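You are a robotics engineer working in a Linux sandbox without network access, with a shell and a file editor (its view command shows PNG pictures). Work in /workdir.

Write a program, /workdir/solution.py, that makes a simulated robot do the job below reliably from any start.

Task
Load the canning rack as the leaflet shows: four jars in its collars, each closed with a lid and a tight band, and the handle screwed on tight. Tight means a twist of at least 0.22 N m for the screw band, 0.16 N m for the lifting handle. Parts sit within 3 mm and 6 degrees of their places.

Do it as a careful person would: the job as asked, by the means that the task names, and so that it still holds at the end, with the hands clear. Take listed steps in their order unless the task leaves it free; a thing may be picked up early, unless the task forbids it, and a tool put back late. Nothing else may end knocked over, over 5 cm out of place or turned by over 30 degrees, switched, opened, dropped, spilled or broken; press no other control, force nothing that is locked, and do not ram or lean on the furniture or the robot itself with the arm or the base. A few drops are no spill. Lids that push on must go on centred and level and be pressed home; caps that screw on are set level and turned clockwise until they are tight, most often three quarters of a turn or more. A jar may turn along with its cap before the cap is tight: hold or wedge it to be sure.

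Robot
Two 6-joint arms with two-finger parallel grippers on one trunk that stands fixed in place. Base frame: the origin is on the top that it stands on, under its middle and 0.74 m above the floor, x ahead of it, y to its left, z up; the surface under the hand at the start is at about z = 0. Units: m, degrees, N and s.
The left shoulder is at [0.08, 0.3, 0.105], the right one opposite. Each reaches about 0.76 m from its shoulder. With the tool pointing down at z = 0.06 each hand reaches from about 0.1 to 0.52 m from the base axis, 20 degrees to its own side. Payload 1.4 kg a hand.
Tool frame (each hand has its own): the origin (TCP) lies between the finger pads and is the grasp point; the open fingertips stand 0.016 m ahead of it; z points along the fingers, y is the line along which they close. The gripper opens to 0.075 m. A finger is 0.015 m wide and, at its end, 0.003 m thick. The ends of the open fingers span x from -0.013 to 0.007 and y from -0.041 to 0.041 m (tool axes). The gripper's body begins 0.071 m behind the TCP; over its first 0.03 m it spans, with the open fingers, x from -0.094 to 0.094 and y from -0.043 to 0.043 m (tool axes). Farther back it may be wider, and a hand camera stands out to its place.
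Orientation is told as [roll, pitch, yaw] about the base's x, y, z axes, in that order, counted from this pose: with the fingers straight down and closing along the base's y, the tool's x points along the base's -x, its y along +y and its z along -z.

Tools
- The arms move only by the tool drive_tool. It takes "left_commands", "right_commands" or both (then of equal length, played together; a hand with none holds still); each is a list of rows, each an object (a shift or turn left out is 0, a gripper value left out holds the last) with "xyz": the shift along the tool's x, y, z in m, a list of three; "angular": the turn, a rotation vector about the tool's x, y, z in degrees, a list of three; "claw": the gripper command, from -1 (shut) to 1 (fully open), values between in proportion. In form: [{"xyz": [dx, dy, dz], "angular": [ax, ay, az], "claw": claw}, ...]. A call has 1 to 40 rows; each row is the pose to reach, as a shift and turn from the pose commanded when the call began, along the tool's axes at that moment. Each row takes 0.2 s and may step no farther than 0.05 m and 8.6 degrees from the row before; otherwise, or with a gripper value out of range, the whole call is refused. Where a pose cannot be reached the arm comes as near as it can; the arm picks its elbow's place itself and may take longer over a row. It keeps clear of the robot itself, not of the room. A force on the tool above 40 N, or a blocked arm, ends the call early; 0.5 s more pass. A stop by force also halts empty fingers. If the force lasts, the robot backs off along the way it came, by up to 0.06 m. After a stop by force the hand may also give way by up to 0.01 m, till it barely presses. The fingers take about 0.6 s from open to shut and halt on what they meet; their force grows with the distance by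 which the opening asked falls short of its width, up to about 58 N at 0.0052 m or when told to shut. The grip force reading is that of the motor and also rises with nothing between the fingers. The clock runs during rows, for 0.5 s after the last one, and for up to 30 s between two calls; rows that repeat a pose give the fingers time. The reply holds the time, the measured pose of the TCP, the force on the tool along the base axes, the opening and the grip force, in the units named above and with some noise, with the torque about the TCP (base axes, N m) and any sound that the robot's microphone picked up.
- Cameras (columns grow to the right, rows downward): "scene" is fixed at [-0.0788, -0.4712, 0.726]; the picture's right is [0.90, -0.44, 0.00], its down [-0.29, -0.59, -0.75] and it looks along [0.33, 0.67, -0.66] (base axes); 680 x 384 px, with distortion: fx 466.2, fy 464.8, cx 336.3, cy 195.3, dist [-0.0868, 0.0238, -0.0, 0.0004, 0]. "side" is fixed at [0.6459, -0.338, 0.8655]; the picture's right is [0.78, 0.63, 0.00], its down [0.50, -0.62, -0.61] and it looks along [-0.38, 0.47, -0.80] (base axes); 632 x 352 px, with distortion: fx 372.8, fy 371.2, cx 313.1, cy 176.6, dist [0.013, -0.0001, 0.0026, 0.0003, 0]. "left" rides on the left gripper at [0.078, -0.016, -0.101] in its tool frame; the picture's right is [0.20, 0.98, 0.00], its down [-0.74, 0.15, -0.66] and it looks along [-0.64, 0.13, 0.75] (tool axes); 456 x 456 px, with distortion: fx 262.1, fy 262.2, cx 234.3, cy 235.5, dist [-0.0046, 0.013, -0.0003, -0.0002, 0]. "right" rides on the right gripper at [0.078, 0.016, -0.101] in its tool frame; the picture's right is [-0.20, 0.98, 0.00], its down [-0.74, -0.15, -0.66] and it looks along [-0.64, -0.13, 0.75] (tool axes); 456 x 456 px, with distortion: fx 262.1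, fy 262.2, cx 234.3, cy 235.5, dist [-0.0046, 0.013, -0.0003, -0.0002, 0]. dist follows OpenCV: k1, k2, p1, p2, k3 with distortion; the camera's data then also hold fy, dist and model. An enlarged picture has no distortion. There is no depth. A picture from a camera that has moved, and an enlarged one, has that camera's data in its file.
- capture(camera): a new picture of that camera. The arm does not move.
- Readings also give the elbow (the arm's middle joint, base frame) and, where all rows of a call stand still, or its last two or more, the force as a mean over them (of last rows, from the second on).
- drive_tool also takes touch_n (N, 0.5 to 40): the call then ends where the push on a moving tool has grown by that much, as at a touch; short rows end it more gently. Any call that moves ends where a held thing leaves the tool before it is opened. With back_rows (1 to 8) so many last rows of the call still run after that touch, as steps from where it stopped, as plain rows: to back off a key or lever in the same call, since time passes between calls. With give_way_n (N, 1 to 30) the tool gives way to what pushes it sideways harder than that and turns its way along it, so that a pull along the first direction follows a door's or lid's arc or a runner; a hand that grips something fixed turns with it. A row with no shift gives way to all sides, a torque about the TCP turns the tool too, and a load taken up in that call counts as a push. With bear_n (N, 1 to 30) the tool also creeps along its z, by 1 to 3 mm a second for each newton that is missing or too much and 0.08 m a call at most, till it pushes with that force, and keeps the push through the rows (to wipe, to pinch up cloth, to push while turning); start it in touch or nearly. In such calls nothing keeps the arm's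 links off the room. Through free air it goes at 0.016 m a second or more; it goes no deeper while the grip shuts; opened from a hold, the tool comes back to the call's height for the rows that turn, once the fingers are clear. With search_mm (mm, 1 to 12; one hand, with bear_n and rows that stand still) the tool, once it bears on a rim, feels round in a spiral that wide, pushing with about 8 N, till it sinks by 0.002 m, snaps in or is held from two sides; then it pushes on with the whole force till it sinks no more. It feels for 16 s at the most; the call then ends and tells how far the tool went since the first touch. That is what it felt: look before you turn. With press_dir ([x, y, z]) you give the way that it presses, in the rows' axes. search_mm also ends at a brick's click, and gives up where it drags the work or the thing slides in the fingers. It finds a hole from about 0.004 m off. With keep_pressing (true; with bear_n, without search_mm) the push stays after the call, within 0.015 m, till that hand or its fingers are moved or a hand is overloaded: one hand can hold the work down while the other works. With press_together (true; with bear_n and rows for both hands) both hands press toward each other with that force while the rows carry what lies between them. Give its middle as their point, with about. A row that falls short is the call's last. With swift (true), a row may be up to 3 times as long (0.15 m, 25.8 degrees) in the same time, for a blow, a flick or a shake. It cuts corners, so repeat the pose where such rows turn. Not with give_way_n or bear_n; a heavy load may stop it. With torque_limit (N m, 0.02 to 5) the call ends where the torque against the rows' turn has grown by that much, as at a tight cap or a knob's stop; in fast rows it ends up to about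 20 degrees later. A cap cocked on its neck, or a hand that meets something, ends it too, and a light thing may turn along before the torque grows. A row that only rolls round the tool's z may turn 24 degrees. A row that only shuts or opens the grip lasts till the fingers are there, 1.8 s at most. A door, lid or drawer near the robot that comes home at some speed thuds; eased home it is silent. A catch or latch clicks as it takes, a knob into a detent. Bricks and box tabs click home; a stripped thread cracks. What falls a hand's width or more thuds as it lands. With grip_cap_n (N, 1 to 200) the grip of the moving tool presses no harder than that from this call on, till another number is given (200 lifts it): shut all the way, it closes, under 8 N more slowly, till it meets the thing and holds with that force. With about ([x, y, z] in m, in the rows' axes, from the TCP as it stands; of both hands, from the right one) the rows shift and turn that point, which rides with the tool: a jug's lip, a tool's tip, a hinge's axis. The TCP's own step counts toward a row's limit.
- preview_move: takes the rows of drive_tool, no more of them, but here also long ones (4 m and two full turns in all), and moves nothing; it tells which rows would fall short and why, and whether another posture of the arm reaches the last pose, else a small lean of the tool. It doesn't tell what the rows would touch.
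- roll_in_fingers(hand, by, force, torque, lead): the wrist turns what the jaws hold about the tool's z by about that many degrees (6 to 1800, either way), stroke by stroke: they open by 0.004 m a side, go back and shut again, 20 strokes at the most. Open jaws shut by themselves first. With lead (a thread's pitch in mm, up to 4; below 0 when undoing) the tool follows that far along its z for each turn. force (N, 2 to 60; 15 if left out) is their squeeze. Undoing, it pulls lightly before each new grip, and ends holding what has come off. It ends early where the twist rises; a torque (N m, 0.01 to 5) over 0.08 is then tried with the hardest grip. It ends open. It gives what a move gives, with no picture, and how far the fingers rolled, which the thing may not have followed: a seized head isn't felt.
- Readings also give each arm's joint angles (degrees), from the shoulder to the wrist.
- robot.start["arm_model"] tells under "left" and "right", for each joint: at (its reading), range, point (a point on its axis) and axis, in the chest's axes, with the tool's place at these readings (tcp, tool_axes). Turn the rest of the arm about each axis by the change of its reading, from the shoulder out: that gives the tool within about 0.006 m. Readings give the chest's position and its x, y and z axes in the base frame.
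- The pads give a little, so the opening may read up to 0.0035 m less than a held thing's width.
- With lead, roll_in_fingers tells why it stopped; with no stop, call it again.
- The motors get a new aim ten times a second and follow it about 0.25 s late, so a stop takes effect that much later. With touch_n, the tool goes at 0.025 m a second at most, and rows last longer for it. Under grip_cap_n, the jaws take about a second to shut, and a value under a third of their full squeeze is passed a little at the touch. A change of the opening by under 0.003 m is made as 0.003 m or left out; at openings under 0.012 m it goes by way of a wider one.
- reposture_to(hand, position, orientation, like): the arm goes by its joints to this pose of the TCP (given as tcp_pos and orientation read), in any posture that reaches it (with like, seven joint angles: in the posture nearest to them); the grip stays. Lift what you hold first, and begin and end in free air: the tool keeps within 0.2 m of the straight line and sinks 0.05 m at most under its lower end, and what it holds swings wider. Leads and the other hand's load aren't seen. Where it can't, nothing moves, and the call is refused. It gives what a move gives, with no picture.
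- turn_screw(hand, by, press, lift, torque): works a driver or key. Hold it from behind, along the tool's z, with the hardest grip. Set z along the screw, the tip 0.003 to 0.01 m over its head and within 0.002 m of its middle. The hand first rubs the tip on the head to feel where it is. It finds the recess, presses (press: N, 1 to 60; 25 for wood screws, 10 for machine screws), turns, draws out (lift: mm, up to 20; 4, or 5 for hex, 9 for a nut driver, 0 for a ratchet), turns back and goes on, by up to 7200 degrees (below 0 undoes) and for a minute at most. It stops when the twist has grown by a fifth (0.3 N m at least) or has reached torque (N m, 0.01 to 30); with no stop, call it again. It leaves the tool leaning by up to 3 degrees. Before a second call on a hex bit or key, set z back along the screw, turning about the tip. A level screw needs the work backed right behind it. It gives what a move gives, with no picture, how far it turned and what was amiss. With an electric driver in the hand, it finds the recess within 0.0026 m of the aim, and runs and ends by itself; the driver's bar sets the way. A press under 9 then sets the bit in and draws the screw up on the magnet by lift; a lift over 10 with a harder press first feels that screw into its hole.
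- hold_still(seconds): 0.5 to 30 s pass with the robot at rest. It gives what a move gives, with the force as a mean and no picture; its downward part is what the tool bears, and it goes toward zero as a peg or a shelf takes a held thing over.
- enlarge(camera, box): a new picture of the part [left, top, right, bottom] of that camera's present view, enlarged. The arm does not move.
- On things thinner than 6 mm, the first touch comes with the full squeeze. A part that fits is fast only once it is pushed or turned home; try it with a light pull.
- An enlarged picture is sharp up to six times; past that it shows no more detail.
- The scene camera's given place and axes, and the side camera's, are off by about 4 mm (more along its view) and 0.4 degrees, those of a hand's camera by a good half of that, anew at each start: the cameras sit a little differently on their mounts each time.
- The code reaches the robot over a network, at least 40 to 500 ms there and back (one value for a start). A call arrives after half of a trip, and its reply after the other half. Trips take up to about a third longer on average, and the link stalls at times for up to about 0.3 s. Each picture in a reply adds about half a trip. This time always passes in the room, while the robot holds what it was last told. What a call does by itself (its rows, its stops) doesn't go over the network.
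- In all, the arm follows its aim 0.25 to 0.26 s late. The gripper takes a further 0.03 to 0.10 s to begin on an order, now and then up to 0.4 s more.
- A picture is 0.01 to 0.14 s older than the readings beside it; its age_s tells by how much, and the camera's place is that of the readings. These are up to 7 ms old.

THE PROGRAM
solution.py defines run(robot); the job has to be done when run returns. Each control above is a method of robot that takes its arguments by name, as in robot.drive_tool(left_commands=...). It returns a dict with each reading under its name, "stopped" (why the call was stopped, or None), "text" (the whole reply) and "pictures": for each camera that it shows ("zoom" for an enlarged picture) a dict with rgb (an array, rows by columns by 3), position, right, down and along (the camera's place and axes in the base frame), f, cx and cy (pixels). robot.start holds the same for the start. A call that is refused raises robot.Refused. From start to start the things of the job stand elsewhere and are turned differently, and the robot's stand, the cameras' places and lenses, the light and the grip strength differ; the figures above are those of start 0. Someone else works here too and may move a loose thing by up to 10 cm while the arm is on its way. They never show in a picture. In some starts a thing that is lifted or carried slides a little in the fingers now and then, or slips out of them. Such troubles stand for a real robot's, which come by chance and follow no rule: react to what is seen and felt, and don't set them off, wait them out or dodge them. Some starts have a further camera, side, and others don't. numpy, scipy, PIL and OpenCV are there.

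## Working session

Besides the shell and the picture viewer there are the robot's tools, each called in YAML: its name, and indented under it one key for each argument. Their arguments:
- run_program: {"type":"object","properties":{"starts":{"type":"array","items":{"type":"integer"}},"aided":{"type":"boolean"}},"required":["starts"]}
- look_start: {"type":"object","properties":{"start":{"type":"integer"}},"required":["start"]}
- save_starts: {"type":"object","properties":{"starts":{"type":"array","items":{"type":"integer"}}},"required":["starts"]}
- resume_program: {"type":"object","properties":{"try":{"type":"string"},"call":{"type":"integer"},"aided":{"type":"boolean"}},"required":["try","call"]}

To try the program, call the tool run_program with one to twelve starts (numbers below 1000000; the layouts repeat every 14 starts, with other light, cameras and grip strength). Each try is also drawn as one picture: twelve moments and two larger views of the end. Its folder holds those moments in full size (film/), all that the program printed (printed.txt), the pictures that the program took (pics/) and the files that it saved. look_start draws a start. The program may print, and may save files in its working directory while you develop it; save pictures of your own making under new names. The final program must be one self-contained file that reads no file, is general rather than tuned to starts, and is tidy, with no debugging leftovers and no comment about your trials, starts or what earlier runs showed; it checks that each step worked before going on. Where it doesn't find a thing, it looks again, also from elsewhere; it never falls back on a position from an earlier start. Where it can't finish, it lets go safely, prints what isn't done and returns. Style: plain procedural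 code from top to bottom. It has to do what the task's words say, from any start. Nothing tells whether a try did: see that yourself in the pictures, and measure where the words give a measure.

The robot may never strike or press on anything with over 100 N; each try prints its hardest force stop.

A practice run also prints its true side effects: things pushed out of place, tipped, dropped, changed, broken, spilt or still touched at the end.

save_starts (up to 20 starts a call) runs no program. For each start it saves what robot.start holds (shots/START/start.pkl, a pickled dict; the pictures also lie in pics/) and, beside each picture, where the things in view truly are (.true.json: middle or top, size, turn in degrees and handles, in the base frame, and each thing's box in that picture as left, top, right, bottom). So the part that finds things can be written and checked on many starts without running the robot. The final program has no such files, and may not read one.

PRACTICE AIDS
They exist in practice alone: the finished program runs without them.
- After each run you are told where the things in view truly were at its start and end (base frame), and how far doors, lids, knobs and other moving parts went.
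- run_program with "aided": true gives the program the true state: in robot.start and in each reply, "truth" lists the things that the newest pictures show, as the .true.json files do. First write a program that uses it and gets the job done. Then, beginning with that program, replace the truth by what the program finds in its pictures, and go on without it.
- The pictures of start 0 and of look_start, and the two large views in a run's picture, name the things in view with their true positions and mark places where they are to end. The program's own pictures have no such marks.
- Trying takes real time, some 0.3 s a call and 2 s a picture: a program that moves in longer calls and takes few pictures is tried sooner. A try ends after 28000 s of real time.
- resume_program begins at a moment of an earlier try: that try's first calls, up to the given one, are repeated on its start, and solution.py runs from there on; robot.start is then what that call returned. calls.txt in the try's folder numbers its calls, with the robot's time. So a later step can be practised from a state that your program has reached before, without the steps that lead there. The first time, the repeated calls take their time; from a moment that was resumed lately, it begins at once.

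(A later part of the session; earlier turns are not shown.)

```bash
cd /workdir && cat src/p8_screw.py src/p9_run.py
```

```text
# ---------------------------------------------------------------- screwing

# For each thread: the grip, the opening between strokes, the TCP's height over the part's foot, and the pitch.
THREADS = {"band": {"grip": "band", "opening": 0.068, "height": 0.0135, "pitch": 0.004},
           "handle": {"grip": "knob", "opening": 0.046, "height": 0.098, "pitch": 0.00125}}


def turning_range(world, arm, centre, opening):
    """The yaws from and to which the upright hand can turn clockwise about a point in one stroke."""
    obstacles, balls = obstacles_for(world, arm, centre, parked=True), hand_balls(arm["hand"], opening)
    yaws = bearing(arm["hand"], centre)[0] + np.radians(np.arange(130, -131, -5))
    good = []
    for yaw in yaws:
        q = joints_for(arm, (centre, tool_axes(yaw)))
        near, _, links = gaps(world, obstacles, arm_balls(arm, q, balls)) if joint_room(q) > 0.06 else (-1, 0, -1)
        good.append(near > 0.004 and links > 0)
    labels, count = ndimage.label(good)
    run = yaws[labels == 1 + np.argmax(np.bincount(labels)[1:])] if count else yaws[:1]
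    return run[0], run[-1]


def turner_for(world, centre, opening):
    """The arm with the longest stroke about a point, and that stroke's first and last yaw."""
    arm, first, last = max(((arm, *turning_range(world, arm, centre, opening)) for arm in world["arms"].values()),
                           key=lambda choice: choice[1] - choice[2] - bearing(choice[0]["hand"], centre)[1])
    if first - last < np.radians(35):
        raise RuntimeError("no hand has room to turn at the rack")
    return arm, first, last


def yaw_now(arm):
    """The hand's yaw, counted so that it does not jump within the wrist's range."""
    position, axes = tcp_pose(arm)
    direction = bearing(arm["hand"], position)[0]
    return direction + wrap(np.arctan2(-axes[0, 1], axes[1, 1]) - direction)


def turn_about(arm, centre, yaw, step=7.0, **options):
    """Turn the hand about the vertical through centre to this yaw. Returns why it stopped, or None."""
    start, (position, axes) = read_pose(arm["reply"], arm["hand"]), tcp_pose(arm)
    angle = yaw - yaw_now(arm)
    spins = [turn(UP * each) for each in np.linspace(0, angle, min(int(abs(np.degrees(angle)) / step) + 2, 41))[1:]]
    poses = [(centre + spin @ (position - centre), spin @ axes) for spin in spins]
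    return drive(arm, [row_to(start, forward(arm["hand"], joints_for(arm, pose))) for pose in poses], **options)


def pushing(arm, pose, force):
    """The pose to command so that the soft joints, held at this pose, push with that force."""
    q = joints_for(arm, pose)
    tip = forward(arm["hand"], q)[0]
    torques = np.array([(forward(arm["hand"], q + 1e-5 * joint)[0] - tip) @ force / 1e-5 for joint in np.eye(6)])
    return forward(arm["hand"], q + torques / JOINT_STIFFNESS)


def wedge_and_turn(arm, angle):
    """Turn the gripped band while its jar is pressed down and wedged sideways in the collar.

    Returns the greatest twist that was felt.
    """
    position, axes = tcp_pose(arm)

    def command(spin, side):
        turned = turn(-UP * spin) @ axes
        return pushing(arm, (position, turned), turned[:, 0] * side)

    drive(arm, [{}] * 6, bear_n=30)
    stages = [(0, 0)] + [(spin, 5) for spin in np.linspace(0, angle, 5)] + [(angle, 0)]
    twists = []
    for before, after in zip(stages, stages[1:]):
        rows = [row_to(command(*before), command(*stage)) for stage in np.linspace(before, after, 6)[1:]]
        if drive(arm, rows, bear_n=30 if after[1] else 15):
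            break
        twists.append(reading(arm, "moment")[2])
    drive(arm, [{}] * 6, bear_n=2)
    return max(twists, default=0)


def straddle(world, kind, foot_of):
    """Bring an open hand down round a part that was set on its thread; foot_of() tells where that is.

    Returns the arm, the first and last yaw of its stroke, and the part as seen.
    """
    thread = THREADS[kind]
    for _ in range(3):
        arm, first, last = turner_for(world, foot_of() + UP * thread["height"], thread["opening"])
        above, hover = way_up(arm, (foot_of() + UP * thread["height"], tool_axes(first)), kind)
        travel(world, arm, hover, thread["opening"])
        seen = sight_on_thread(arm, upright(kind, foot_of()), False)
        if seen["score"] > 0.3:
            slide(arm, above or hover)
            lower(arm, (seen["place"] + UP * (thread["height"] + 0.002), tool_axes(first)), 0.025)
            return arm, first, last, seen
        find_rack_again(world, arm)
    raise RuntimeError(f"the {kind} is not to be seen on its thread")


def sight_on_thread(arm, part, depth):
    reach = 0.045 if part["kind"] == "band" else 0.06
    return fit_resting(look_at(arm, part["place"] + UP * 0.8 * THREADS[part["kind"]]["height"], reach), part, depth)


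def screw_down(arm, first, last, part, turned=0.0):
    """Run a part down its thread stroke by stroke, tighten it, and leave it."""
    kind, thread = part["kind"], THREADS[part["kind"]]
    needed = 2 * np.pi * THREAD_TRAVEL / thread["pitch"] + np.radians(80)
    stopped, tight = None, False
    for _ in range(int(2 * needed / (first - last)) + 6):
        part = sight_on_thread(arm, part, True)
        height = part["place"][2] - SEAT[kind]
        if part["score"] < 0.25:
            break
        settle(arm, (part["place"] + UP * (thread["height"] + 0.002 - 0.6 * np.clip(height, 0, THREAD_TRAVEL)), tool_axes(first)))
        seated = height < 0.0025 and (turned > needed or bool(stopped))
        set_fingers(arm, 0, grip_cap_n=200 if seated else 25)
        if not holds(arm, thread["grip"]):
            break
        start = yaw_now(arm)
        if seated and kind == "band":
            tight = wedge_and_turn(arm, min(first - last, np.radians(48))) > 0.15
        else:
            drive(arm, [{}] * 3, bear_n=12)
            if kind == "band":
                turn_about(arm, part["place"], max(last, first - max(needed + 0.2 - turned, 2)), bear_n=12)
            elif seated:
                tight = bool(turn_about(arm, part["place"], max(last, first - np.radians(80)), 2.5, bear_n=12, torque_limit=0.28))
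            else:
                stopped = turn_about(arm, part["place"], last, bear_n=12, torque_limit=0.16)
        stroke = start - yaw_now(arm)
        turned += stroke
        set_fingers(arm, thread["opening"])
        if tight:
            break
        turn_about(arm, part["place"], first, 7.8)
        part["place"] = at_height(part["place"], SEAT[kind] + max(height - stroke / (2 * np.pi) * thread["pitch"], 0))
    set_fingers(arm, thread["opening"])
    rise(arm, kind)
    if not tight:
        raise RuntimeError(f"the {kind} would not screw down tight")


def screw_band(world, slot):
    screw_down(*straddle(world, "band", lambda: set_down_place(world, slot, "band")))
    world["tight"].add(slot)


# ---------------------------------------------------------------- the handle

KNOB_IN_HAND = np.array([-0.003, 0.0, GRIPS["knob"]["ahead"]])


def knob_grip(handle, toward):
    """The pose whose fingers lie along the handle and hold its knob, with the camera on the side toward."""
    y = unit(np.cross(-handle["axis"], toward))
    axes = np.stack([np.cross(y, -handle["axis"]), y, -handle["axis"]], 1)
    return handle["place"] + handle["axis"] * GRIPS["knob"]["height"] - axes @ KNOB_IN_HAND, axes


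def knob_grips(held):
    """The other hand's grips on the knob that keep clear of the hand on the shaft, in that hand's frame."""
    giving, taking = (np.concatenate([hand_balls(hand, GRIPS[grip]["opening"]) for hand in HANDS]) for grip in ("handle", "knob"))
    grips = [knob_grip(held, knob_grip(held, -UP)[1] @ turn(UP * spin)[:, 0]) for spin in np.radians([0, 35, -35, 70, -70])]
    return [grip for grip in grips if ball_gap(giving, np.c_[grip[0] + taking[:, :3] @ grip[1].T, taking[:, 3]]) > 0.008]


def shaft_grip(world, arm, handle):
    """The least cost of gripping the lying handle by its shaft, and the pose for that."""
    obstacles = obstacles_for(world, arm, middle_of(handle), parked=True)
    along = unit(handle["axis"] * [1, 1, 0])
    fingers = hand_balls(arm["hand"], GRIPS["handle"]["width"])
    choices = [(np.inf, None)]
    for way, lean, tilt in product((0, 180), (0, 12, -12, 24, -24, 34), (0, 10, -10, 20, -20)):
        axes = turn(along * np.radians(tilt)) @ tool_axes(np.arctan2(along[1], along[0]) + np.radians(way), np.radians(lean))
        pose = grip_pose(handle, axes)
        held = held_by(pose, handle)
        if ball_gap(fingers, part_balls(held)[[0, -1]]) > 0 and knob_grips(held):
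            choices.append((pose_cost(world, arm, obstacles, pose, held) + (lean / 25) ** 2 + (tilt / 14) ** 2, pose))
    return min(choices, key=lambda choice: choice[0])


def backed(pose, by):
    return pose[0] - by * pose[1][:, 2], pose[1]


def meeting(world, giver, taker):
    """The two hands' poses for passing the handle, where both arms have the most room."""
    plain, grips = knob_grip(giver["held"], -UP), knob_grips(giver["held"])
    balls = hand_balls(taker["hand"], GRIPS["knob"]["opening"])
    choices = []
    for x, y, z, heading, lean, twist in product((0.22, 0.3, 0.38), (-0.07, 0, 0.07), (0.2, 0.26), (30, 55, 80, 105),
                                                 (35, 55, 75, 95), range(60, 301, 30)):
        axes = tool_axes(-SIDE[taker["hand"]] * np.radians(heading), np.radians(lean)) @ turn(UP * np.radians(twist))
        pose = compose((np.array([x, y, z]), axes), invert(plain))
        room = joint_room(joints_for(giver, pose))
        for grip in grips * bool(room > 0.1):
            choices.append((min(room, joint_room(joints_for(taker, compose(pose, grip)))), pose, compose(pose, grip)))
    obstacles = [obstacles_for(world, arm, parked=True) for arm in (giver, taker)]

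    def cost(choice):
        joints = [[joints_for(arm, backed(pose, by)) for by in (0, 0.06)] for arm, pose in zip((giver, taker), choice[1:])]
        giving, taking = arm_balls(giver, joints[0][0], tool_balls(giver)), arm_balls(taker, joints[1][0], balls)
        links = min(ball_gap(giving[-9:], taking), ball_gap(giving, taking[-9:]))
        lowest = min((each[:-8, 2] - each[:-8, 3]).min() for each in (giving, taking))
        return (crowding(world, obstacles[0], giving) + crowding(world, obstacles[1], taking) + 100 * max(0.03 - links, 0)
                + 100 * max(0.1 - lowest, 0) + 10 * max(0.4 - min(map(joint_room, joints[0] + joints[1])), 0))

    best = min(sorted(choices, key=lambda choice: -choice[0])[:80], key=cost, default=None)
    if best is None or cost(best) > 6:
        raise RuntimeError("the hands have no room to pass the handle")
    return best[1:]


def hand_over(world, giver, taker):
    """Pass the handle from the hand that holds its shaft to the other, which takes its knob."""
    poses = meeting(world, giver, taker)
    travel(world, giver, poses[0])
    for _ in range(3):
        if not holds(giver):
            let_slip(world, giver)
            return False
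        measure_held(giver)
        handle = moved_part(tcp_pose(giver), giver["held"])
        pose = knob_grip(handle, poses[1][1][:, 0])
        go_to(world, taker, backed(pose, 0.06), GRIPS["knob"]["opening"])
        slide(taker, backed(pose, 0.035))
        seen = fit_part(look_at(taker, handle["place"] + 0.075 * handle["axis"], 0.05), handle, pose[1].T[:2], doubt=0.008)
        handle = seen if seen["score"] > 0.25 else handle
        pose = knob_grip(handle, pose[1][:, 0])
        settle(taker, backed(pose, 0.035))
        if not slide(taker, pose, touch_n=8):
            settle(taker, pose, 0.001, 2)
            set_fingers(taker, 0, grip_cap_n=GRIPS["knob"]["force"])
        if holds(taker, "knob"):
            giver["held"], taker["held"] = None, {**held_by(pose, handle, "knob"), "level": TOOL_DOWN}
            set_fingers(giver, 0.04)
            slide(giver, backed(tcp_pose(giver), 0.06))
            return True
        set_fingers(taker, GRIPS["knob"]["opening"])
        slide(taker, backed(pose, 0.06))
    set_aside(world, giver, giver)
    return False


def with_socket_at(arm, point, yaw):
    """The most upright pose that the arm reaches with the held handle's socket at a point, or None."""
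    axes = turn(np.cross(tool_axes(yaw) @ arm["held"]["axis"], UP)) @ tool_axes(yaw)
    direction = bearing(arm["hand"], point)[0]
    leaning = [turn(lean * np.array([np.sin(direction), -np.cos(direction), 0])) @ axes for lean in np.radians(np.arange(0, 31, 2))]
    return next((pose for pose in ((point - each @ arm["held"]["place"], each) for each in leaning) if reaches(arm, pose, 0.05)), None)


def way_to_stud(arm, stud, yaws):
    """The poses down to the stud at the first of these yaws that allows them all, the last one upright."""
    for yaw in yaws:
        way = [with_socket_at(arm, at_height(stud, z), yaw) for z in (0.088, 0.075, 0.06, 0.045, 0.03, SEAT["handle"] + THREAD_TRAVEL)]
        if all(way) and (way[-2][1] @ arm["held"]["axis"])[2] > 0.999:
            return way, yaw
    raise RuntimeError("the stud is out of reach")


def put_on_stud(world, arm, first, last):
    """Set the handle, held by its knob, on the stud. Returns whether it sits there."""
    for _ in range(4):
        way, yaw = way_to_stud(arm, world["rack"][0], np.arange(first, last + 0.5, -0.2))
        if travel(world, arm, way[0]) or not holds(arm):
            break
        measure_held(arm)
        if not track_rack(world, look(arm)):
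            find_rack_again(world, arm)
            continue
        way, yaw = way_to_stud(arm, world["rack"][0], np.arange(yaw, last + 0.5, -0.2))
        follow(arm, [joints_for(arm, pose) for pose in way[:3]], 0.012)
        measure_held(arm)
        stud = fit_resting(look_at(arm, at_height(world["rack"][0], BOSS_TOP), 0.035), upright("stud", world["rack"][0]))
        agrees = stud["score"] > 0.2 and apart(stud["place"], world["rack"][0]) < 0.003
        way, yaw = way_to_stud(arm, stud["place"] if agrees else world["rack"][0], np.arange(yaw, last + 0.5, -0.2))
        follow(arm, [joints_for(arm, pose) for pose in way[2:5]], 0.012)
        left = lower(arm, way[-1], 0.012)
        if left > 0.003 and holds(arm):
            left = feel_home(arm, way[-1])
        if abs(left) < 0.003 and holds(arm):
            return True
        follow(arm, [joints_for(arm, pose) for pose in way[-2::-1]], 0.015)
    if holds(arm):
        set_aside(world, arm, other_arm(world, arm))
    else:
        let_slip(world, arm)
    return False


def mount_handle(world):
    """Do the next thing that brings the handle on to the stud and makes it tight."""
    thread = THREADS["handle"]
    if world["handle_on"]:
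        screw_down(*straddle(world, "handle", lambda: at_height(world["rack"][0], SEAT["handle"] + THREAD_TRAVEL / 2)))
        world["tight"].add("handle")
        return
    handles = loose_parts(world, "handle", 1)
    if not handles:
        raise RuntimeError("the handle was not found")
    grips = {hand: shaft_grip(world, arm, handles[0]) for hand, arm in world["arms"].items()}
    plans = []
    for taker in world["arms"].values():
        first, last = turning_range(world, taker, at_height(world["rack"][0], SEAT["handle"] + 0.104), thread["opening"])
        slowness = 8 / (first - last) if first - last > 1 else np.inf
        plans += [(grips[arm["hand"]][0] + slowness + DETOUR["handle"] * (arm is taker), arm, taker, first, last)
                  for arm in world["arms"].values()]
    cost, arm, taker, first, last = min(plans, key=lambda plan: plan[0])
    if cost > 2 * COSTLY:
        raise RuntimeError("the handle or the stud is out of reach")
    if not pick_up(world, arm, handles[0], grips[arm["hand"]][1]):
        return
    if arm is taker:
        set_aside(world, arm, other_arm(world, arm))
    elif hand_over(world, arm, taker) and put_on_stud(world, taker, first, last):
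        handle = upright("handle", moved_part(tcp_pose(taker), taker["held"])["place"])
        world["handle_on"], start = True, yaw_now(taker)
        drive(taker, [{}] * 3, bear_n=8)
        turn_about(taker, handle["place"], last, bear_n=8, torque_limit=0.16)
        taker["held"], turned = None, start - yaw_now(taker)
        set_fingers(taker, thread["opening"])
        turn_about(taker, handle["place"], first, 7.8)
        screw_down(taker, first, last, handle, turned)
        world["tight"].add("handle")


# ---------------------------------------------------------------- the job

def make_world(robot):
    nothing = np.zeros(MAP_GRID.shape[:2])
    return {"arms": make_arms(robot), "rack": None, "calibrated": False, "views": [], "chroma": {}, "parts": [],
            "bare": nothing > 0, "to_tall": nothing, "to_low": nothing, "failed": [],
            "load": ["collar"] * 4, "handle_on": False, "tight": set()}


def left_to_do(world):
    """What is not done yet, in the leaflet's order."""
    stack = ["collar", "jar", "lid", "band"]
    missing = [kind for kind in stack for top in world["load"] if stack.index(top) < stack.index(kind) and kind != "band"]
    return missing + ["band"] * len({0, 1, 2, 3} - world["tight"]) + ["handle"] * ("handle" not in world["tight"])


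def take_next_step(world):
    kind = left_to_do(world)[0]
    loose = [slot for slot, top in enumerate(world["load"]) if top == "band" and slot not in world["tight"]]
    if not world["calibrated"]:
        get_bearings(world)
    elif loose:
        screw_band(world, loose[0])
    elif kind == "handle":
        mount_handle(world)
    else:
        fill_slot(world, kind)


def free_hands(world):
    """Set down whatever is held, and draw both arms away from the work."""
    for arm in world["arms"].values():
        if arm["held"]:
            set_aside(world, arm, arm)
    for arm in world["arms"].values():
        park(world, arm)


def work(world, troubles):
    """Take step after step. Returns why the job cannot be finished, or None when it is done."""
    failures = 0
    for _ in range(60):
        try:
            if failures:
                free_hands(world)
            take_next_step(world)
            failures = 0
        except troubles as trouble:
            failures += 1
            if failures == 3:
                return str(trouble)
        if not left_to_do(world):
            return None
    return "too many attempts failed"


def run(robot):
    world = make_world(robot)
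    troubles = (RuntimeError, robot.Refused)
    reason = work(world, troubles)
    if reason:
        print(f"Not finished, as {reason}. Still to be fitted: {', '.join(left_to_do(world))}.")
    else:
        print("The rack is loaded: four jars with lids and tight bands, and the handle is tight.")
    try:
        free_hands(world)
    except troubles as trouble:
        print(f"The hands could not be drawn clear, as {trouble}.")
```

run_program:
  starts: [8,2,1,10]
  aided: true

```text
start 8: the program ran to its end; ended at 203 s after 114 calls; force stops 0; side effects: cn handle is still touched; picture: runs/031_start8/film.png
truly, at the start (base frame, m): canning rack middle [0.234, 0.078, 0.012], turned -111.0 degrees; currant jelly jar middle [0.414, 0.221, 0.032], turned -172.0 degrees; sealing lid middle [0.287, 0.495, 0.026], turned -108.0 degrees; currant jelly jar middle [0.164, 0.241, 0.032], turned 177.0 degrees; sealing lid middle [0.261, 0.415, 0.026], turned -108.0 degrees; currant jelly jar middle [0.154, -0.176, 0.032], turned 20.0 degrees; sealing lid middle [0.257, -0.099, 0.026], turned -89.0 degrees; currant jelly jar middle [0.466, 0.064, 0.032], turned -70.0 degrees; sealing lid middle [0.259, -0.183, 0.026], turned -89.0 degrees; lifting handle middle [0.37, -0.17, 0.012], turned 60.0 degrees; screw band middle [0.271, 0.281, 0.007], turned -109.0 degrees; screw band middle [0.358, 0.329, 0.007], turned -5.0 degrees; screw band middle [0.498, -0.209, 0.007], turned 125.0 degrees; screw band middle [0.35, -0.235, 0.007], turned 131.0 degrees; enamel canning pot middle [0.585, -0.4, 0.083], turned -90.0 degrees; lid stand middle [0.274, 0.455, 0.012], turned -108.0 degrees
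truly, at the end (base frame, m): canning rack middle [0.234, 0.078, 0.012], turned -111.0 degrees; currant jelly jar middle [0.414, 0.221, 0.032], turned -172.0 degrees; sealing lid middle [0.287, 0.495, 0.026], turned -108.0 degrees; currant jelly jar middle [0.164, 0.241, 0.032], turned 177.0 degrees; sealing lid middle [0.261, 0.415, 0.026], turned -108.0 degrees; currant jelly jar middle [0.154, -0.176, 0.032], turned 20.0 degrees; sealing lid middle [0.257, -0.099, 0.026], turned -89.0 degrees; currant jelly jar middle [0.466, 0.064, 0.032], turned -70.0 degrees; sealing lid middle [0.259, -0.183, 0.026], turned -89.0 degrees; lifting handle middle [0.231, 0.075, 0.117], turned -133.0 degrees; screw band middle [0.271, 0.281, 0.007], turned -109.0 degrees; screw band middle [0.358, 0.329, 0.007], turned -5.0 degrees; screw band middle [0.498, -0.209, 0.007], turned 125.0 degrees; lid stand middle [0.258, -0.141, 0.012], turned -89.0 degrees; handle stand middle [0.478, -0.106, 0.011], turned -103.0 degrees; canning leaflet middle [0.633, 0.061, 0.133], turned -92.0 degrees
EXC KeyError('stud')

start 2: the program ran to its end; ended at 1061 s after 681 calls; force stops 0; side effects: none; picture: runs/031_start2/film.png
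truly, at the start (base frame, m): canning rack middle [0.191, -0.145, 0.012], turned -167.0 degrees; currant jelly jar middle [0.104, 0.011, 0.032], turned -24.0 degrees; sealing lid middle [0.25, 0.094, 0.026], turned -88.0 degrees; currant jelly jar middle [0.361, 0.169, 0.032], turned 163.0 degrees; sealing lid middle [0.252, 0.01, 0.026], turned -88.0 degrees; currant jelly jar middle [0.339, -0.217, 0.032], turned 105.0 degrees; sealing lid middle [0.281, -0.464, 0.026], turned -79.0 degrees; currant jelly jar middle [0.132, -0.449, 0.032], turned 130.0 degrees; sealing lid middle [0.298, -0.547, 0.026], turned -79.0 degrees; lifting handle middle [0.337, -0.157, 0.012], turned -110.0 degrees; screw band middle [0.442, -0.103, 0.007], turned -102.0 degrees; screw band middle [0.452, 0.056, 0.007], turned -34.0 degrees; screw band middle [0.345, -0.348, 0.007], turned 8.0 degrees; screw band middle [0.461, -0.503, 0.007], turned 36.0 degrees; handle stand middle [0.44, -0.365, 0.011], turned -90.0 degrees; stoneware crock middle [0.585, 0.3, 0.076], turned -90.0 degrees
truly, at the end (base frame, m): canning rack middle [0.191, -0.145, 0.012], turned -167.0 degrees; currant jelly jar middle [0.104, 0.011, 0.032], turned -24.0 degrees; sealing lid middle [0.25, 0.094, 0.026], turned -88.0 degrees; currant jelly jar middle [0.361, 0.169, 0.032], turned 163.0 degrees; sealing lid middle [0.252, 0.01, 0.026], turned -88.0 degrees; currant jelly jar middle [0.339, -0.217, 0.032], turned 105.0 degrees; sealing lid middle [0.281, -0.464, 0.026], turned -79.0 degrees; currant jelly jar middle [0.132, -0.449, 0.032], turned 130.0 degrees; sealing lid middle [0.298, -0.547, 0.026], turned -79.0 degrees; lifting handle middle [0.337, -0.157, 0.012], turned -110.0 degrees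; screw band middle [0.442, -0.103, 0.007], turned -102.0 degrees; screw band middle [0.452, 0.056, 0.007], turned -34.0 degrees; screw band middle [0.345, -0.348, 0.007], turned 8.0 degrees; screw band middle [0.461, -0.503, 0.007], turned 36.0 degrees; lid stand middle [0.251, 0.052, 0.012], turned -88.0 degrees; lid stand middle [0.289, -0.505, 0.012], turned -79.0 degrees
EXC RuntimeError('the rack was not found')

start 1: the program ran to its end; ended at 240 s after 155 calls; force stops 0; side effects: cn handle is still touched; picture: runs/031_start1/film.png
truly, at the start (base frame, m): canning rack middle [0.297, 0.204, 0.012], turned -90.0 degrees; currant jelly jar middle [0.152, 0.36, 0.032], turned -1.0 degrees; sealing lid middle [0.134, 0.548, 0.026], turned -56.0 degrees; currant jelly jar middle [0.39, 0.492, 0.032], turned 164.0 degrees; sealing lid middle [0.181, 0.478, 0.026], turned -56.0 degrees; currant jelly jar middle [0.146, -0.17, 0.032], turned -65.0 degrees; sealing lid middle [0.353, 0.002, 0.026], turned -92.0 degrees; currant jelly jar middle [0.122, 0.14, 0.032], turned -29.0 degrees; sealing lid middle [0.35, -0.082, 0.026], turned -92.0 degrees; lifting handle middle [0.42, -0.265, 0.012], turned -64.0 degrees; screw band middle [0.399, 0.36, 0.007], turned -80.0 degrees; screw band middle [0.47, 0.179, 0.007], turned -17.0 degrees; screw band middle [0.181, 0.009, 0.007], turned 22.0 degrees; screw band middle [0.367, -0.195, 0.007], turned -83.0 degrees; enamel canning pot middle [0.589, -0.309, 0.083], turned -89.0 degrees; canning leaflet middle [0.637, 0.185, 0.133], turned -90.0 degrees
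truly, at the end (base frame, m): canning rack middle [0.297, 0.204, 0.012], turned -90.0 degrees; currant jelly jar middle [0.152, 0.36, 0.032], turned -1.0 degrees; sealing lid middle [0.134, 0.548, 0.026], turned -56.0 degrees; currant jelly jar middle [0.39, 0.492, 0.032], turned 164.0 degrees; sealing lid middle [0.181, 0.478, 0.026], turned -56.0 degrees; currant jelly jar middle [0.146, -0.17, 0.032], turned -65.0 degrees; sealing lid middle [0.353, 0.002, 0.026], turned -92.0 degrees; currant jelly jar middle [0.122, 0.14, 0.032], turned -29.0 degrees; sealing lid middle [0.35, -0.082, 0.026], turned -92.0 degrees; lifting handle middle [0.296, 0.205, 0.121], turned 21.0 degrees; screw band middle [0.399, 0.36, 0.007], turned -80.0 degrees; screw band middle [0.47, 0.179, 0.007], turned -17.0 degrees; screw band middle [0.181, 0.009, 0.007], turned 22.0 degrees; screw band middle [0.367, -0.195, 0.007], turned -83.0 degrees; handle stand middle [0.44, 0.035, 0.011], turned -90.0 degrees; lid stand middle [0.352, -0.04, 0.012], turned -92.0 degrees
EXC KeyError('stud')

start 10: the program ran to its end; ended at 281 s after 173 calls; force stops 0; side effects: none; picture: runs/031_start10/film.png
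truly, at the start (base frame, m): canning rack middle [0.246, -0.21, 0.012], turned -154.0 degrees; currant jelly jar middle [0.448, -0.111, 0.032], turned -121.0 degrees; sealing lid middle [0.323, 0.091, 0.026], turned -112.0 degrees; currant jelly jar middle [0.167, 0.043, 0.032], turned 127.0 degrees; sealing lid middle [0.292, 0.013, 0.026], turned -112.0 degrees; currant jelly jar middle [0.308, -0.469, 0.032], turned 15.0 degrees; sealing lid middle [0.294, -0.571, 0.026], turned -95.0 degrees; currant jelly jar middle [0.205, -0.776, 0.032], turned 83.0 degrees; sealing lid middle [0.286, -0.654, 0.026], turned -95.0 degrees; lifting handle middle [0.283, -0.756, 0.012], turned -111.0 degrees; screw band middle [0.076, -0.121, 0.007], turned -116.0 degrees; screw band middle [0.433, -0.312, 0.007], turned -27.0 degrees; screw band middle [0.131, -0.555, 0.007], turned 111.0 degrees; screw band middle [0.521, -0.59, 0.007], turned 15.0 degrees; handle stand middle [0.44, -0.465, 0.011], turned -90.0 degrees; stoneware crock middle [0.585, 0.2, 0.076], turned -90.0 degrees
truly, at the end (base frame, m): canning rack middle [0.246, -0.21, 0.012], turned -154.0 degrees; currant jelly jar middle [0.448, -0.111, 0.032], turned -121.0 degrees; sealing lid middle [0.323, 0.091, 0.026], turned -112.0 degrees; currant jelly jar middle [0.167, 0.043, 0.032], turned 127.0 degrees; sealing lid middle [0.292, 0.013, 0.026], turned -112.0 degrees; currant jelly jar middle [0.308, -0.469, 0.032], turned 15.0 degrees; sealing lid middle [0.294, -0.571, 0.026], turned -95.0 degrees; currant jelly jar middle [0.205, -0.776, 0.032], turned 83.0 degrees; sealing lid middle [0.286, -0.654, 0.026], turned -95.0 degrees; lifting handle middle [0.283, -0.756, 0.012], turned -111.0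 degrees; screw band middle [0.076, -0.121, 0.007], turned -116.0 degrees; screw band middle [0.433, -0.312, 0.007], turned -27.0 degrees; screw band middle [0.131, -0.555, 0.007], turned 111.0 degrees; screw band middle [0.521, -0.59, 0.007], turned 15.0 degrees; lid stand middle [0.29, -0.612, 0.012], turned -95.0 degrees; lid stand middle [0.307, 0.052, 0.012], turned -112.0 degrees
```

```bash
cd /workdir && cat dev.py && cat src/p5_calib.py src/p6_survey.py
```

```text
# ================================================================ DEV ONLY
import pickle, time, os, traceback
np.set_printoptions(suppress=True,linewidth=250,precision=1)
_LOG=open('log.txt','a')
D={'calls':0,'truth':[],'T':None,'t':0,'depth':0,'n':0}
NAMES={'jar':'currant jelly jar','lid':'sealing lid','band':'screw band','handle':'lifting handle','rack':'canning rack'}
def log(*a):
    print(f"[{D['calls']:4d} {D['t']:6.1f}]"+'  '*D['depth'],*a,file=_LOG,flush=True)
def mm(p): return np.round(np.asarray(p,float)*1000,1)
class Spy:
    def __init__(s,robot): s.r=robot; s.start=robot.start; s.Refused=robot.Refused
    def __getattr__(s,n):
        f=getattr(s.r,n)
        def g(**k):
            D['calls']+=1
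            r=f(**k)
            if r.get('truth') and n in('capture','enlarge'): D['truth']=r['truth']
            if 'time_s' in r: D['t']=r['time_s']
            if r.get('stopped') and not ('touch_n' in k and 'changed by as much' in r['stopped']): log('   STOP',{a:b for a,b in k.items() if 'commands' not in a and a!='press_dir'},r['stopped'][:150])
            snd=[(a,b) for a,b in r.items() if 'sound' in a and b]
            if snd: log('   SOUND',snd)
            return r
        return g
def tnear(kind,p):
    c=[t for t in D['truth'] if t['name']==NAMES[kind]]
    if not c or D['T'] is None: return None
    for t in c: t['c']=D['T'][0]+D['T'][1]@np.array(t['centre'])
    return min(c,key=lambda t:np.linalg.norm(t['c']-p))
def centre_of(part):
    k=part['kind']; return part['place']+part['axis']*(HANDLE_LENGTH/2 if k=='handle' else HEIGHT[k]/2)
def desc(part):
    if part is None: return 'None'
    c=centre_of(part); t=tnear(part['kind'],c) if part['kind'] in NAMES else None
    s=f"{part['kind']}@{mm(part['place'])} sc {part.get('score',0):.2f}"
    if part['axis'][2]<0.9999: s+=f" ax {np.round(part['axis'],3).tolist()}"
    if part['kind']=='stud':
        t=tnear('rack',c); return s+(f" err {mm(c-t['c'])[:2]}" if t else '')
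    if t: s+=f" err {mm(c-t['c'])} tilt {t['tilt']} yaw {t['yaw']}"
    return s
def pdesc(arm,pose):
    return f"{arm['hand'][0]} {mm(pose[0])} q {np.round(np.degrees(joints_for(arm,pose)))} lean {np.degrees(np.arccos(np.clip(-pose[1][2,2],-1,1))):.0f}"
def status(arm,tag=''):
    log(tag,pdesc(arm,tcp_pose(arm)),'F',reading(arm,'contact_force'),'M',reading(arm,'moment'),'w',reading(arm,'gripper_width'),'g',reading(arm,'grasp_force'))
def keep(name,view,**kw):
    os.makedirs('views',exist_ok=True); D['n']+=1
    v={k:x for k,x in view.items() if k not in('edges','mask')}; v['rgb']=v['rgb'].astype(np.uint8); v.update(kw); v['truth']=D['truth']; v['T']=D['T']
    pickle.dump(v,open(f"views/{D['calls']:04d}_{name}.pkl",'wb'))
def checkpoint(world):
    w={k:v for k,v in world.items() if k not in('arms','views')}; w['views']=[]
    w['arms']={h:{k:v for k,v in a.items() if k!='robot'} for h,a in world['arms'].items()}
    for k in('to_tall','to_low'): w[k]=w[k].astype(np.float32)
    os.makedirs('ckpt',exist_ok=True); pickle.dump((w,dict(D)),open(f"ckpt/{D['calls']}.pkl",'wb')); log('CKPT',D['calls'],world['load'])
def restore(robot,f):
    w,d=pickle.load(open(f,'rb')); D.update(d); D['depth']=0
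    for a in w['arms'].values(): a['robot']=robot
    return w
def wrap_fn(name,before=None,after=None):
    if name not in globals(): return
    f=globals()[name]
    def g(*a,**k):
        if before: before(*a,**k)
        D['depth']+=1; t0=time.process_time()
        try: r=f(*a,**k)
        finally: D['depth']-=1
        D['cpu']=time.process_time()-t0
        if after: after(r,*a,**k)
        return r
    globals()[name]=g
def after_cal(r,world):
    rk=world['rack']; log('calibrated',r,mm(rk[0]),np.degrees(np.arctan2(rk[1][1,0],rk[1][0,0])))
    t=[t for t in D['truth'] if t['name']==NAMES['rack']]
    if t and r:
        t=t[0]; R=turn(UP*wrap(4*(np.arctan2(rk[1][1,0],rk[1][0,0])-np.radians(t['yaw'])))/4)
        R=np.eye(3) if np.abs(R[1,0])<0.012 else R
        D['T']=(rk[0]-R@at_height(t['centre'],0),R); log('frame',mm(D['T'][0]),np.degrees(R[1,0]))
def after_bear(r,world):
    for p in sorted(world['parts'],key=lambda p:p['kind']): log('  part',p['kind'],mm(p['place']),round(p['merit'],2))
wrap_fn('calibrate',None,after_cal)
wrap_fn('fit_errors',None,lambda r,s,k:log('fit',list(s),mm(r[1][0]),round(r[2],2)))
wrap_fn('get_bearings',None,after_bear)
wrap_fn('next_errand',lambda w,*a:checkpoint(w),lambda r,*a:log('errand',r[0]['kind'],mm(r[0]['place']),pdesc(r[1],r[2]),'slot',r[3],f"cpu {D['cpu']:.1f}"))
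wrap_fn('pick_up',None,lambda r,w,arm,*a:status(arm,f'pick_up {r}'))
wrap_fn('put_in_slot',None,lambda r,w,arm,*a:log('put_in_slot',r))
wrap_fn('set_aside',lambda *a:log('set_aside'))
wrap_fn('let_slip',lambda w,arm:status(arm,'let_slip'))
wrap_fn('find_rack_again',lambda *a:log('find_rack_again'),lambda r,w,a:log('rack',mm(w['rack'][0])))
wrap_fn('track_rack',None,lambda r,w,v:log('track_rack',mm(w['rack'][0]),(lambda t:mm(w['rack'][0]-t['c'])[:2] if t else '')(tnear('rack',w['rack'][0]))))
wrap_fn('sits_in_slot',None,lambda r,*a:log('sits',r))
wrap_fn('measure_held',lambda arm:log('held',mm(arm['held']['place'])),lambda r,arm:log('held',mm(arm['held']['place'])))
wrap_fn('lower',lambda arm,pose,c:log('lower to',pdesc(arm,pose)),lambda r,arm,*a:status(arm,f'left {r*1000:.1f}'))
wrap_fn('settle',None,lambda r,arm,*a,**k:r>0.0012 and log('settle left',mm(r)))
wrap_fn('screw_band',lambda w,*a:checkpoint(w))
wrap_fn('turner_for',None,lambda r,*a:log('turner',r[0]['hand'],np.degrees(r[1:])))
wrap_fn('turn_about',None,lambda r,arm,*a,**k:status(arm,'turned'))
wrap_fn('wedge_and_turn',None,lambda r,arm,*a:status(arm,f'wedge {r}'))
wrap_fn('feel_home',None,lambda r,arm,*a:(status(arm,f'feel_home {r*1000:.1f}'),log(arm['reply']['text'][:400].replace('\n',' | ')) if D.get('text') else 0))
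wrap_fn('mount_handle',lambda w:checkpoint(w))
wrap_fn('shaft_grip',None,lambda r,w,arm,h:log('shaft_grip',round(r[0],2),pdesc(arm,r[1]) if r[1] else None))
wrap_fn('meeting',None,lambda r,w,g,t:log('meeting',r and (pdesc(g,r[0]),pdesc(t,r[1])),f"cpu {D['cpu']:.1f}"))
wrap_fn('hand_over',None,lambda r,w,g,t:(status(t,f'hand_over {r}'),checkpoint(w)))
wrap_fn('put_on_stud',None,lambda r,w,a,*x:status(a,f'put_on_stud {r}'))
wrap_fn('screw_down',None,lambda r,a,*x:log('screwed down'))
_step=take_next_step
def take_next_step(world):
    try: _step(world)
    except Exception: log(traceback.format_exc()[-600:]); raise
wrap_fn('loose_parts',lambda w,k,c:any(p['kind']==k for p in w['parts']) or log('SEARCH',k))
def after_fit(r,view,part,*a,**k):
    if view['lens'][0,0]>290: log('fit',desc(r),'moved',mm(r['place']-part['place'])); keep('fit',view,guess=part,part=r)
wrap_fn('fit_part',None,after_fit)
wrap_fn('note_parts',None,lambda r,w,v:keep('note',v,parts=[dict(p) for p in w['parts']]) if D.get('notes') else None)
_run=run
def run(robot):
    try: main(Spy(robot))
    except Exception as e:
        log(traceback.format_exc()); print('EXC',repr(e))
    log('END')


# ---------------------------------------------------------------- calibration

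# Usual value and spread of an arm's errors: joint offsets, base tilt, base shift, camera shift, camera turn.
ERROR_UNITS = np.r_[[np.radians(1)] * 8, [0.001] * 6, [np.radians(1)] * 3]
ERROR_MEAN = ERROR_UNITS * [0, -0.1, 0.1, 0, 0, 0, -0.15, -0.7, 0, 0, -0.7, 0, 0, 1, 0, 0, 0]
ERROR_SPREAD = ERROR_UNITS * [0.4, 0.3, 0.4, 2, 1.6, 2.4, 0.2, 0.2, 10, 3, 1, 2.5, 1.5, 1.5, 0.15, 0.15, 0.1]


def fit_errors(sightings, rack):
    """The arms' errors and the rack's pose that best explain the sightings, and how badly they do.

    sightings holds for each hand a list of pairs: the read pose, and the rack's pose in the camera.
    """
    def unpack(values):
        return (dict(zip(sightings, ERROR_MEAN + values[3:].reshape(-1, 17))),
                (rack[0] + [values[0], values[1], 0], turn(UP * values[2]) @ rack[1]))

    def misfit(values):
        errors, placed = unpack(values)
        terms = [(own - ERROR_MEAN) / ERROR_SPREAD for own in errors.values()]
        for hand, own in errors.items():
            mount = camera_mount(hand, own)
            for read, seen in sightings[hand]:
                position, axes = compose(compose(true_pose(hand, own, read), mount), seen)
                twist = turn_between(placed[1], axes)
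                twist[2] = wrap(4 * twist[2]) / 4
                terms += [(position - placed[0]) / 0.0005, twist / np.radians(0.15)]
        return np.concatenate(terms)

    scale = np.r_[0.01, 0.01, 0.03, np.tile(ERROR_SPREAD, len(sightings))]
    fit = least_squares(misfit, 0 * scale, x_scale=scale, loss="soft_l1", f_scale=2)
    return *unpack(fit.x), np.sqrt(np.mean(fit.fun ** 2))


def calibration_views(arm, centre):
    """Five unlike poses from which the hand's camera sees the rack."""
    least = np.clip(140 * (bearing(arm["hand"], centre)[1] - 0.37), 0, 35)
    return [within_reach(arm, looking_pose(arm, centre, height + least / 1500, np.radians(lean + least),
                                           np.radians(twist), np.radians(20 - least / 4)))
            for height, lean, twist in ((0.12, 5, 0), (0.115, 0, 75), (0.14, 25, 0), (0.115, 0, -75), (0.105, 0, 0))]


def sight_rack_all_round(world, arm):
    """Sightings of the rack from five poses that agree with each other; None if there are none."""
    sightings = []
    for count in range(15):
        travel(world, arm, calibration_views(arm, world["rack"][0])[count % 5])
        drive(arm, [{}])
        view = look(arm)
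        seen = sight_rack(view, world["rack"][0], 0.2, world["rack"], False)
        if seen is None:
            continue
        world["rack"] = levelled(seen)
        sightings = sightings[-4:] + [(view["read"], compose(invert(view["pose"]), seen))]
        if len(sightings) == 5 and fit_errors({arm["hand"]: sightings}, world["rack"])[2] < 1.5:
            return sightings
    return None


def calibrate(world):
    """Find both arms' errors on the rack. An arm looks anew if the rack was moved since its turn."""
    arms, sightings = world["arms"], {}
    for hand in sorted(HANDS, key=lambda hand: bearing(hand, world["rack"][0])[1]) * 3:
        found = sight_rack_all_round(world, arms[hand])
        if found:
            sightings[hand] = found
        if len(sightings) == 2:
            errors, rack, misfit = fit_errors(sightings, world["rack"])
            if misfit < 1.5:
                world["rack"] = rack
                for name in HANDS:
                    arms[name]["errors"] = errors[name]
                return True
    return False


# ---------------------------------------------------------------- surveying the bench

def look_from(world, arm, pose):
    travel(world, arm, pose, OPENING)
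    view = look(arm)
    world["views"].append(view)
    if world["calibrated"]:
        note_bench(world, view)
        note_parts(world, view)
    else:
        world["chroma"][arm["hand"]] = bench_chroma([each for each in world["views"] if each["hand"] == arm["hand"]])
        note_bench(world, view)
    draw_map(world)


def survey(world, arm, inner, outer):
    """Look from near the arm's base and from farther out, at these swings; outward only where there is room."""
    stances = [(swing, [(0.15, 0.16, 5)]) for swing in inner]
    stances += [(swing, [(0.33 + min(swing + 45, 0) / 700, 0.17, 10), (0.28, 0.2, 20), (0.22, 0.22, 30)]) for swing in outer]
    for swing, choices in stances:
        poses = [stance(arm["hand"], swing, *choice) for choice in choices]
        poses = [pose for pose in poses if swing <= 0 or over_bench(world, arm, pose)]
        if poses:
            look_from(world, arm, poses[0])


def first_sight_of_rack(world):
    for view in world["views"]:
        seen = sight_rack(view, on_level(view, [[view["lens"][0, 2], view["lens"][1, 2] / 2]], 0)[0], 0.2)
        if seen:
            yield levelled(seen)


def get_bearings(world):
    """Find the rack, calibrate both arms on it, and map the bench and the loose parts."""
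    for shift in (0, 12, -12):
        for arm in world["arms"].values():
            survey(world, arm, [], [shift, shift - 35, shift - 60])
            survey(world, arm, np.add([-75, -38, 0, 25, 50, 75, 100], shift), [])
        seen = list(first_sight_of_rack(world))
        if seen:
            world["rack"] = seen[-1]
            if calibrate(world):
                break
    else:
        raise RuntimeError("the rack was not found")
    world["calibrated"] = True
    world["bare"][:] = False
    for view in world["views"]:
        arm = world["arms"][view["hand"]]
        view["pose"] = compose(true_pose(arm["hand"], arm["errors"], view["read"]), camera_mount(arm["hand"], arm["errors"]))
        note_bench(world, view)
    for view in world["views"]:
        note_parts(world, view)
    draw_map(world)
    for arm in world["arms"].values():
        survey(world, arm, [], [30, 60, 90])


def loose_parts(world, kind, count):
    """The likeliest loose parts of a kind, that many at most; the bench is searched again if there are none."""
    for arm, shift in [(arm, shift) for shift in (15, 0, 8) for arm in world["arms"].values()] + [(None, None)]:
        parts = sorted((part for part in world["parts"] if part["kind"] == kind), key=lambda part: -part["merit"])
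        if parts or arm is None:
            return parts[:count]
        survey(world, arm, np.add([90, 55, 20, -15, -50, -85], shift), np.add([-65, -35, -5, 25, 55, 80], shift))


# ---------------------------------------------------------------- keeping track of the rack

def rack_score(world, view, shifts, twists, slack):
    """How well the view bears out the tops in the four collars, with the rack shifted and twisted."""
    total = 0
    for slot, top in enumerate(world["load"]):
        arm = slot_foot(world, slot, top) - world["rack"][0]
        places = world["rack"][0] + shifts + arm + np.multiply.outer(twists, np.cross(UP, arm))
        total = total + outline_score(view, top, places, UP, slack) / 4
    return total


def track_rack(world, view):
    """Follow a small move of the rack. Returns whether it was seen."""
    def score(values, slack):
        return rack_score(world, view, values * [0.0015, 0.0015, 0], values[:, 2] * 0.015, slack)

    values, best = climb(score, 3, 2.0)
    if best > 0.2:
        world["rack"] = world["rack"][0] + values * [0.0015, 0.0015, 0], turn(UP * values[2] * 0.015) @ world["rack"][1]
    return best > 0.2


def seek_rack(world, view):
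    """Search the view widely for the rack with its load. Returns whether it was found."""
    step = 0.002
    grid = level_grid(world["rack"][0], 0.2, step)
    layers = {top: np.array([outline_score(view, top, row + UP * SEAT[top], UP, 2.0) for row in grid.reshape(67, -1, 3)])
              .reshape(grid.shape[:2]) for top in set(world["load"])}
    choices = []
    for twist in np.radians(np.arange(-44, 45, 2)):
        axes = turn(UP * twist) @ world["rack"][1]
        scores = np.sort([ndimage.shift(layers[top], -place[:2] / step, order=1)
                          for top, place in zip(world["load"], collar_places((np.zeros(3), axes)))], 0)
        best = np.unravel_index(scores.sum(0).argmax(), grid.shape[:2])
        choices.append((scores.sum(0)[best], scores[1][best], grid[best], axes))
    _, third_best, place, axes = max(choices, key=lambda choice: choice[0])
    if third_best < 0.25:
        return False
    world["rack"] = place, axes
    track_rack(world, view)
    return True


def find_rack_again(world, arm):
    """Look for the rack from above, and from round about where it last stood. Returns the view that has it."""
    direction = bearing(arm["hand"], world["rack"][0])[0]
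    for offset in np.r_[np.zeros((1, 3)), circle(0.07, 6)] @ turn(UP * direction).T:
        lean = np.radians(np.clip(140 * (bearing(arm["hand"], world["rack"][0] + offset)[1] - 0.22), 15, 45))
        height = 0.19 if world["handle_on"] or (arm["held"] and arm["held"]["kind"] == "handle") else 0.17
        travel(world, arm, within_reach(arm, looking_pose(arm, world["rack"][0] + offset, height, lean, 0, np.radians(15))))
        view = look(arm)
        if seek_rack(world, view):
            return view
    raise RuntimeError("the rack was lost from sight")
```

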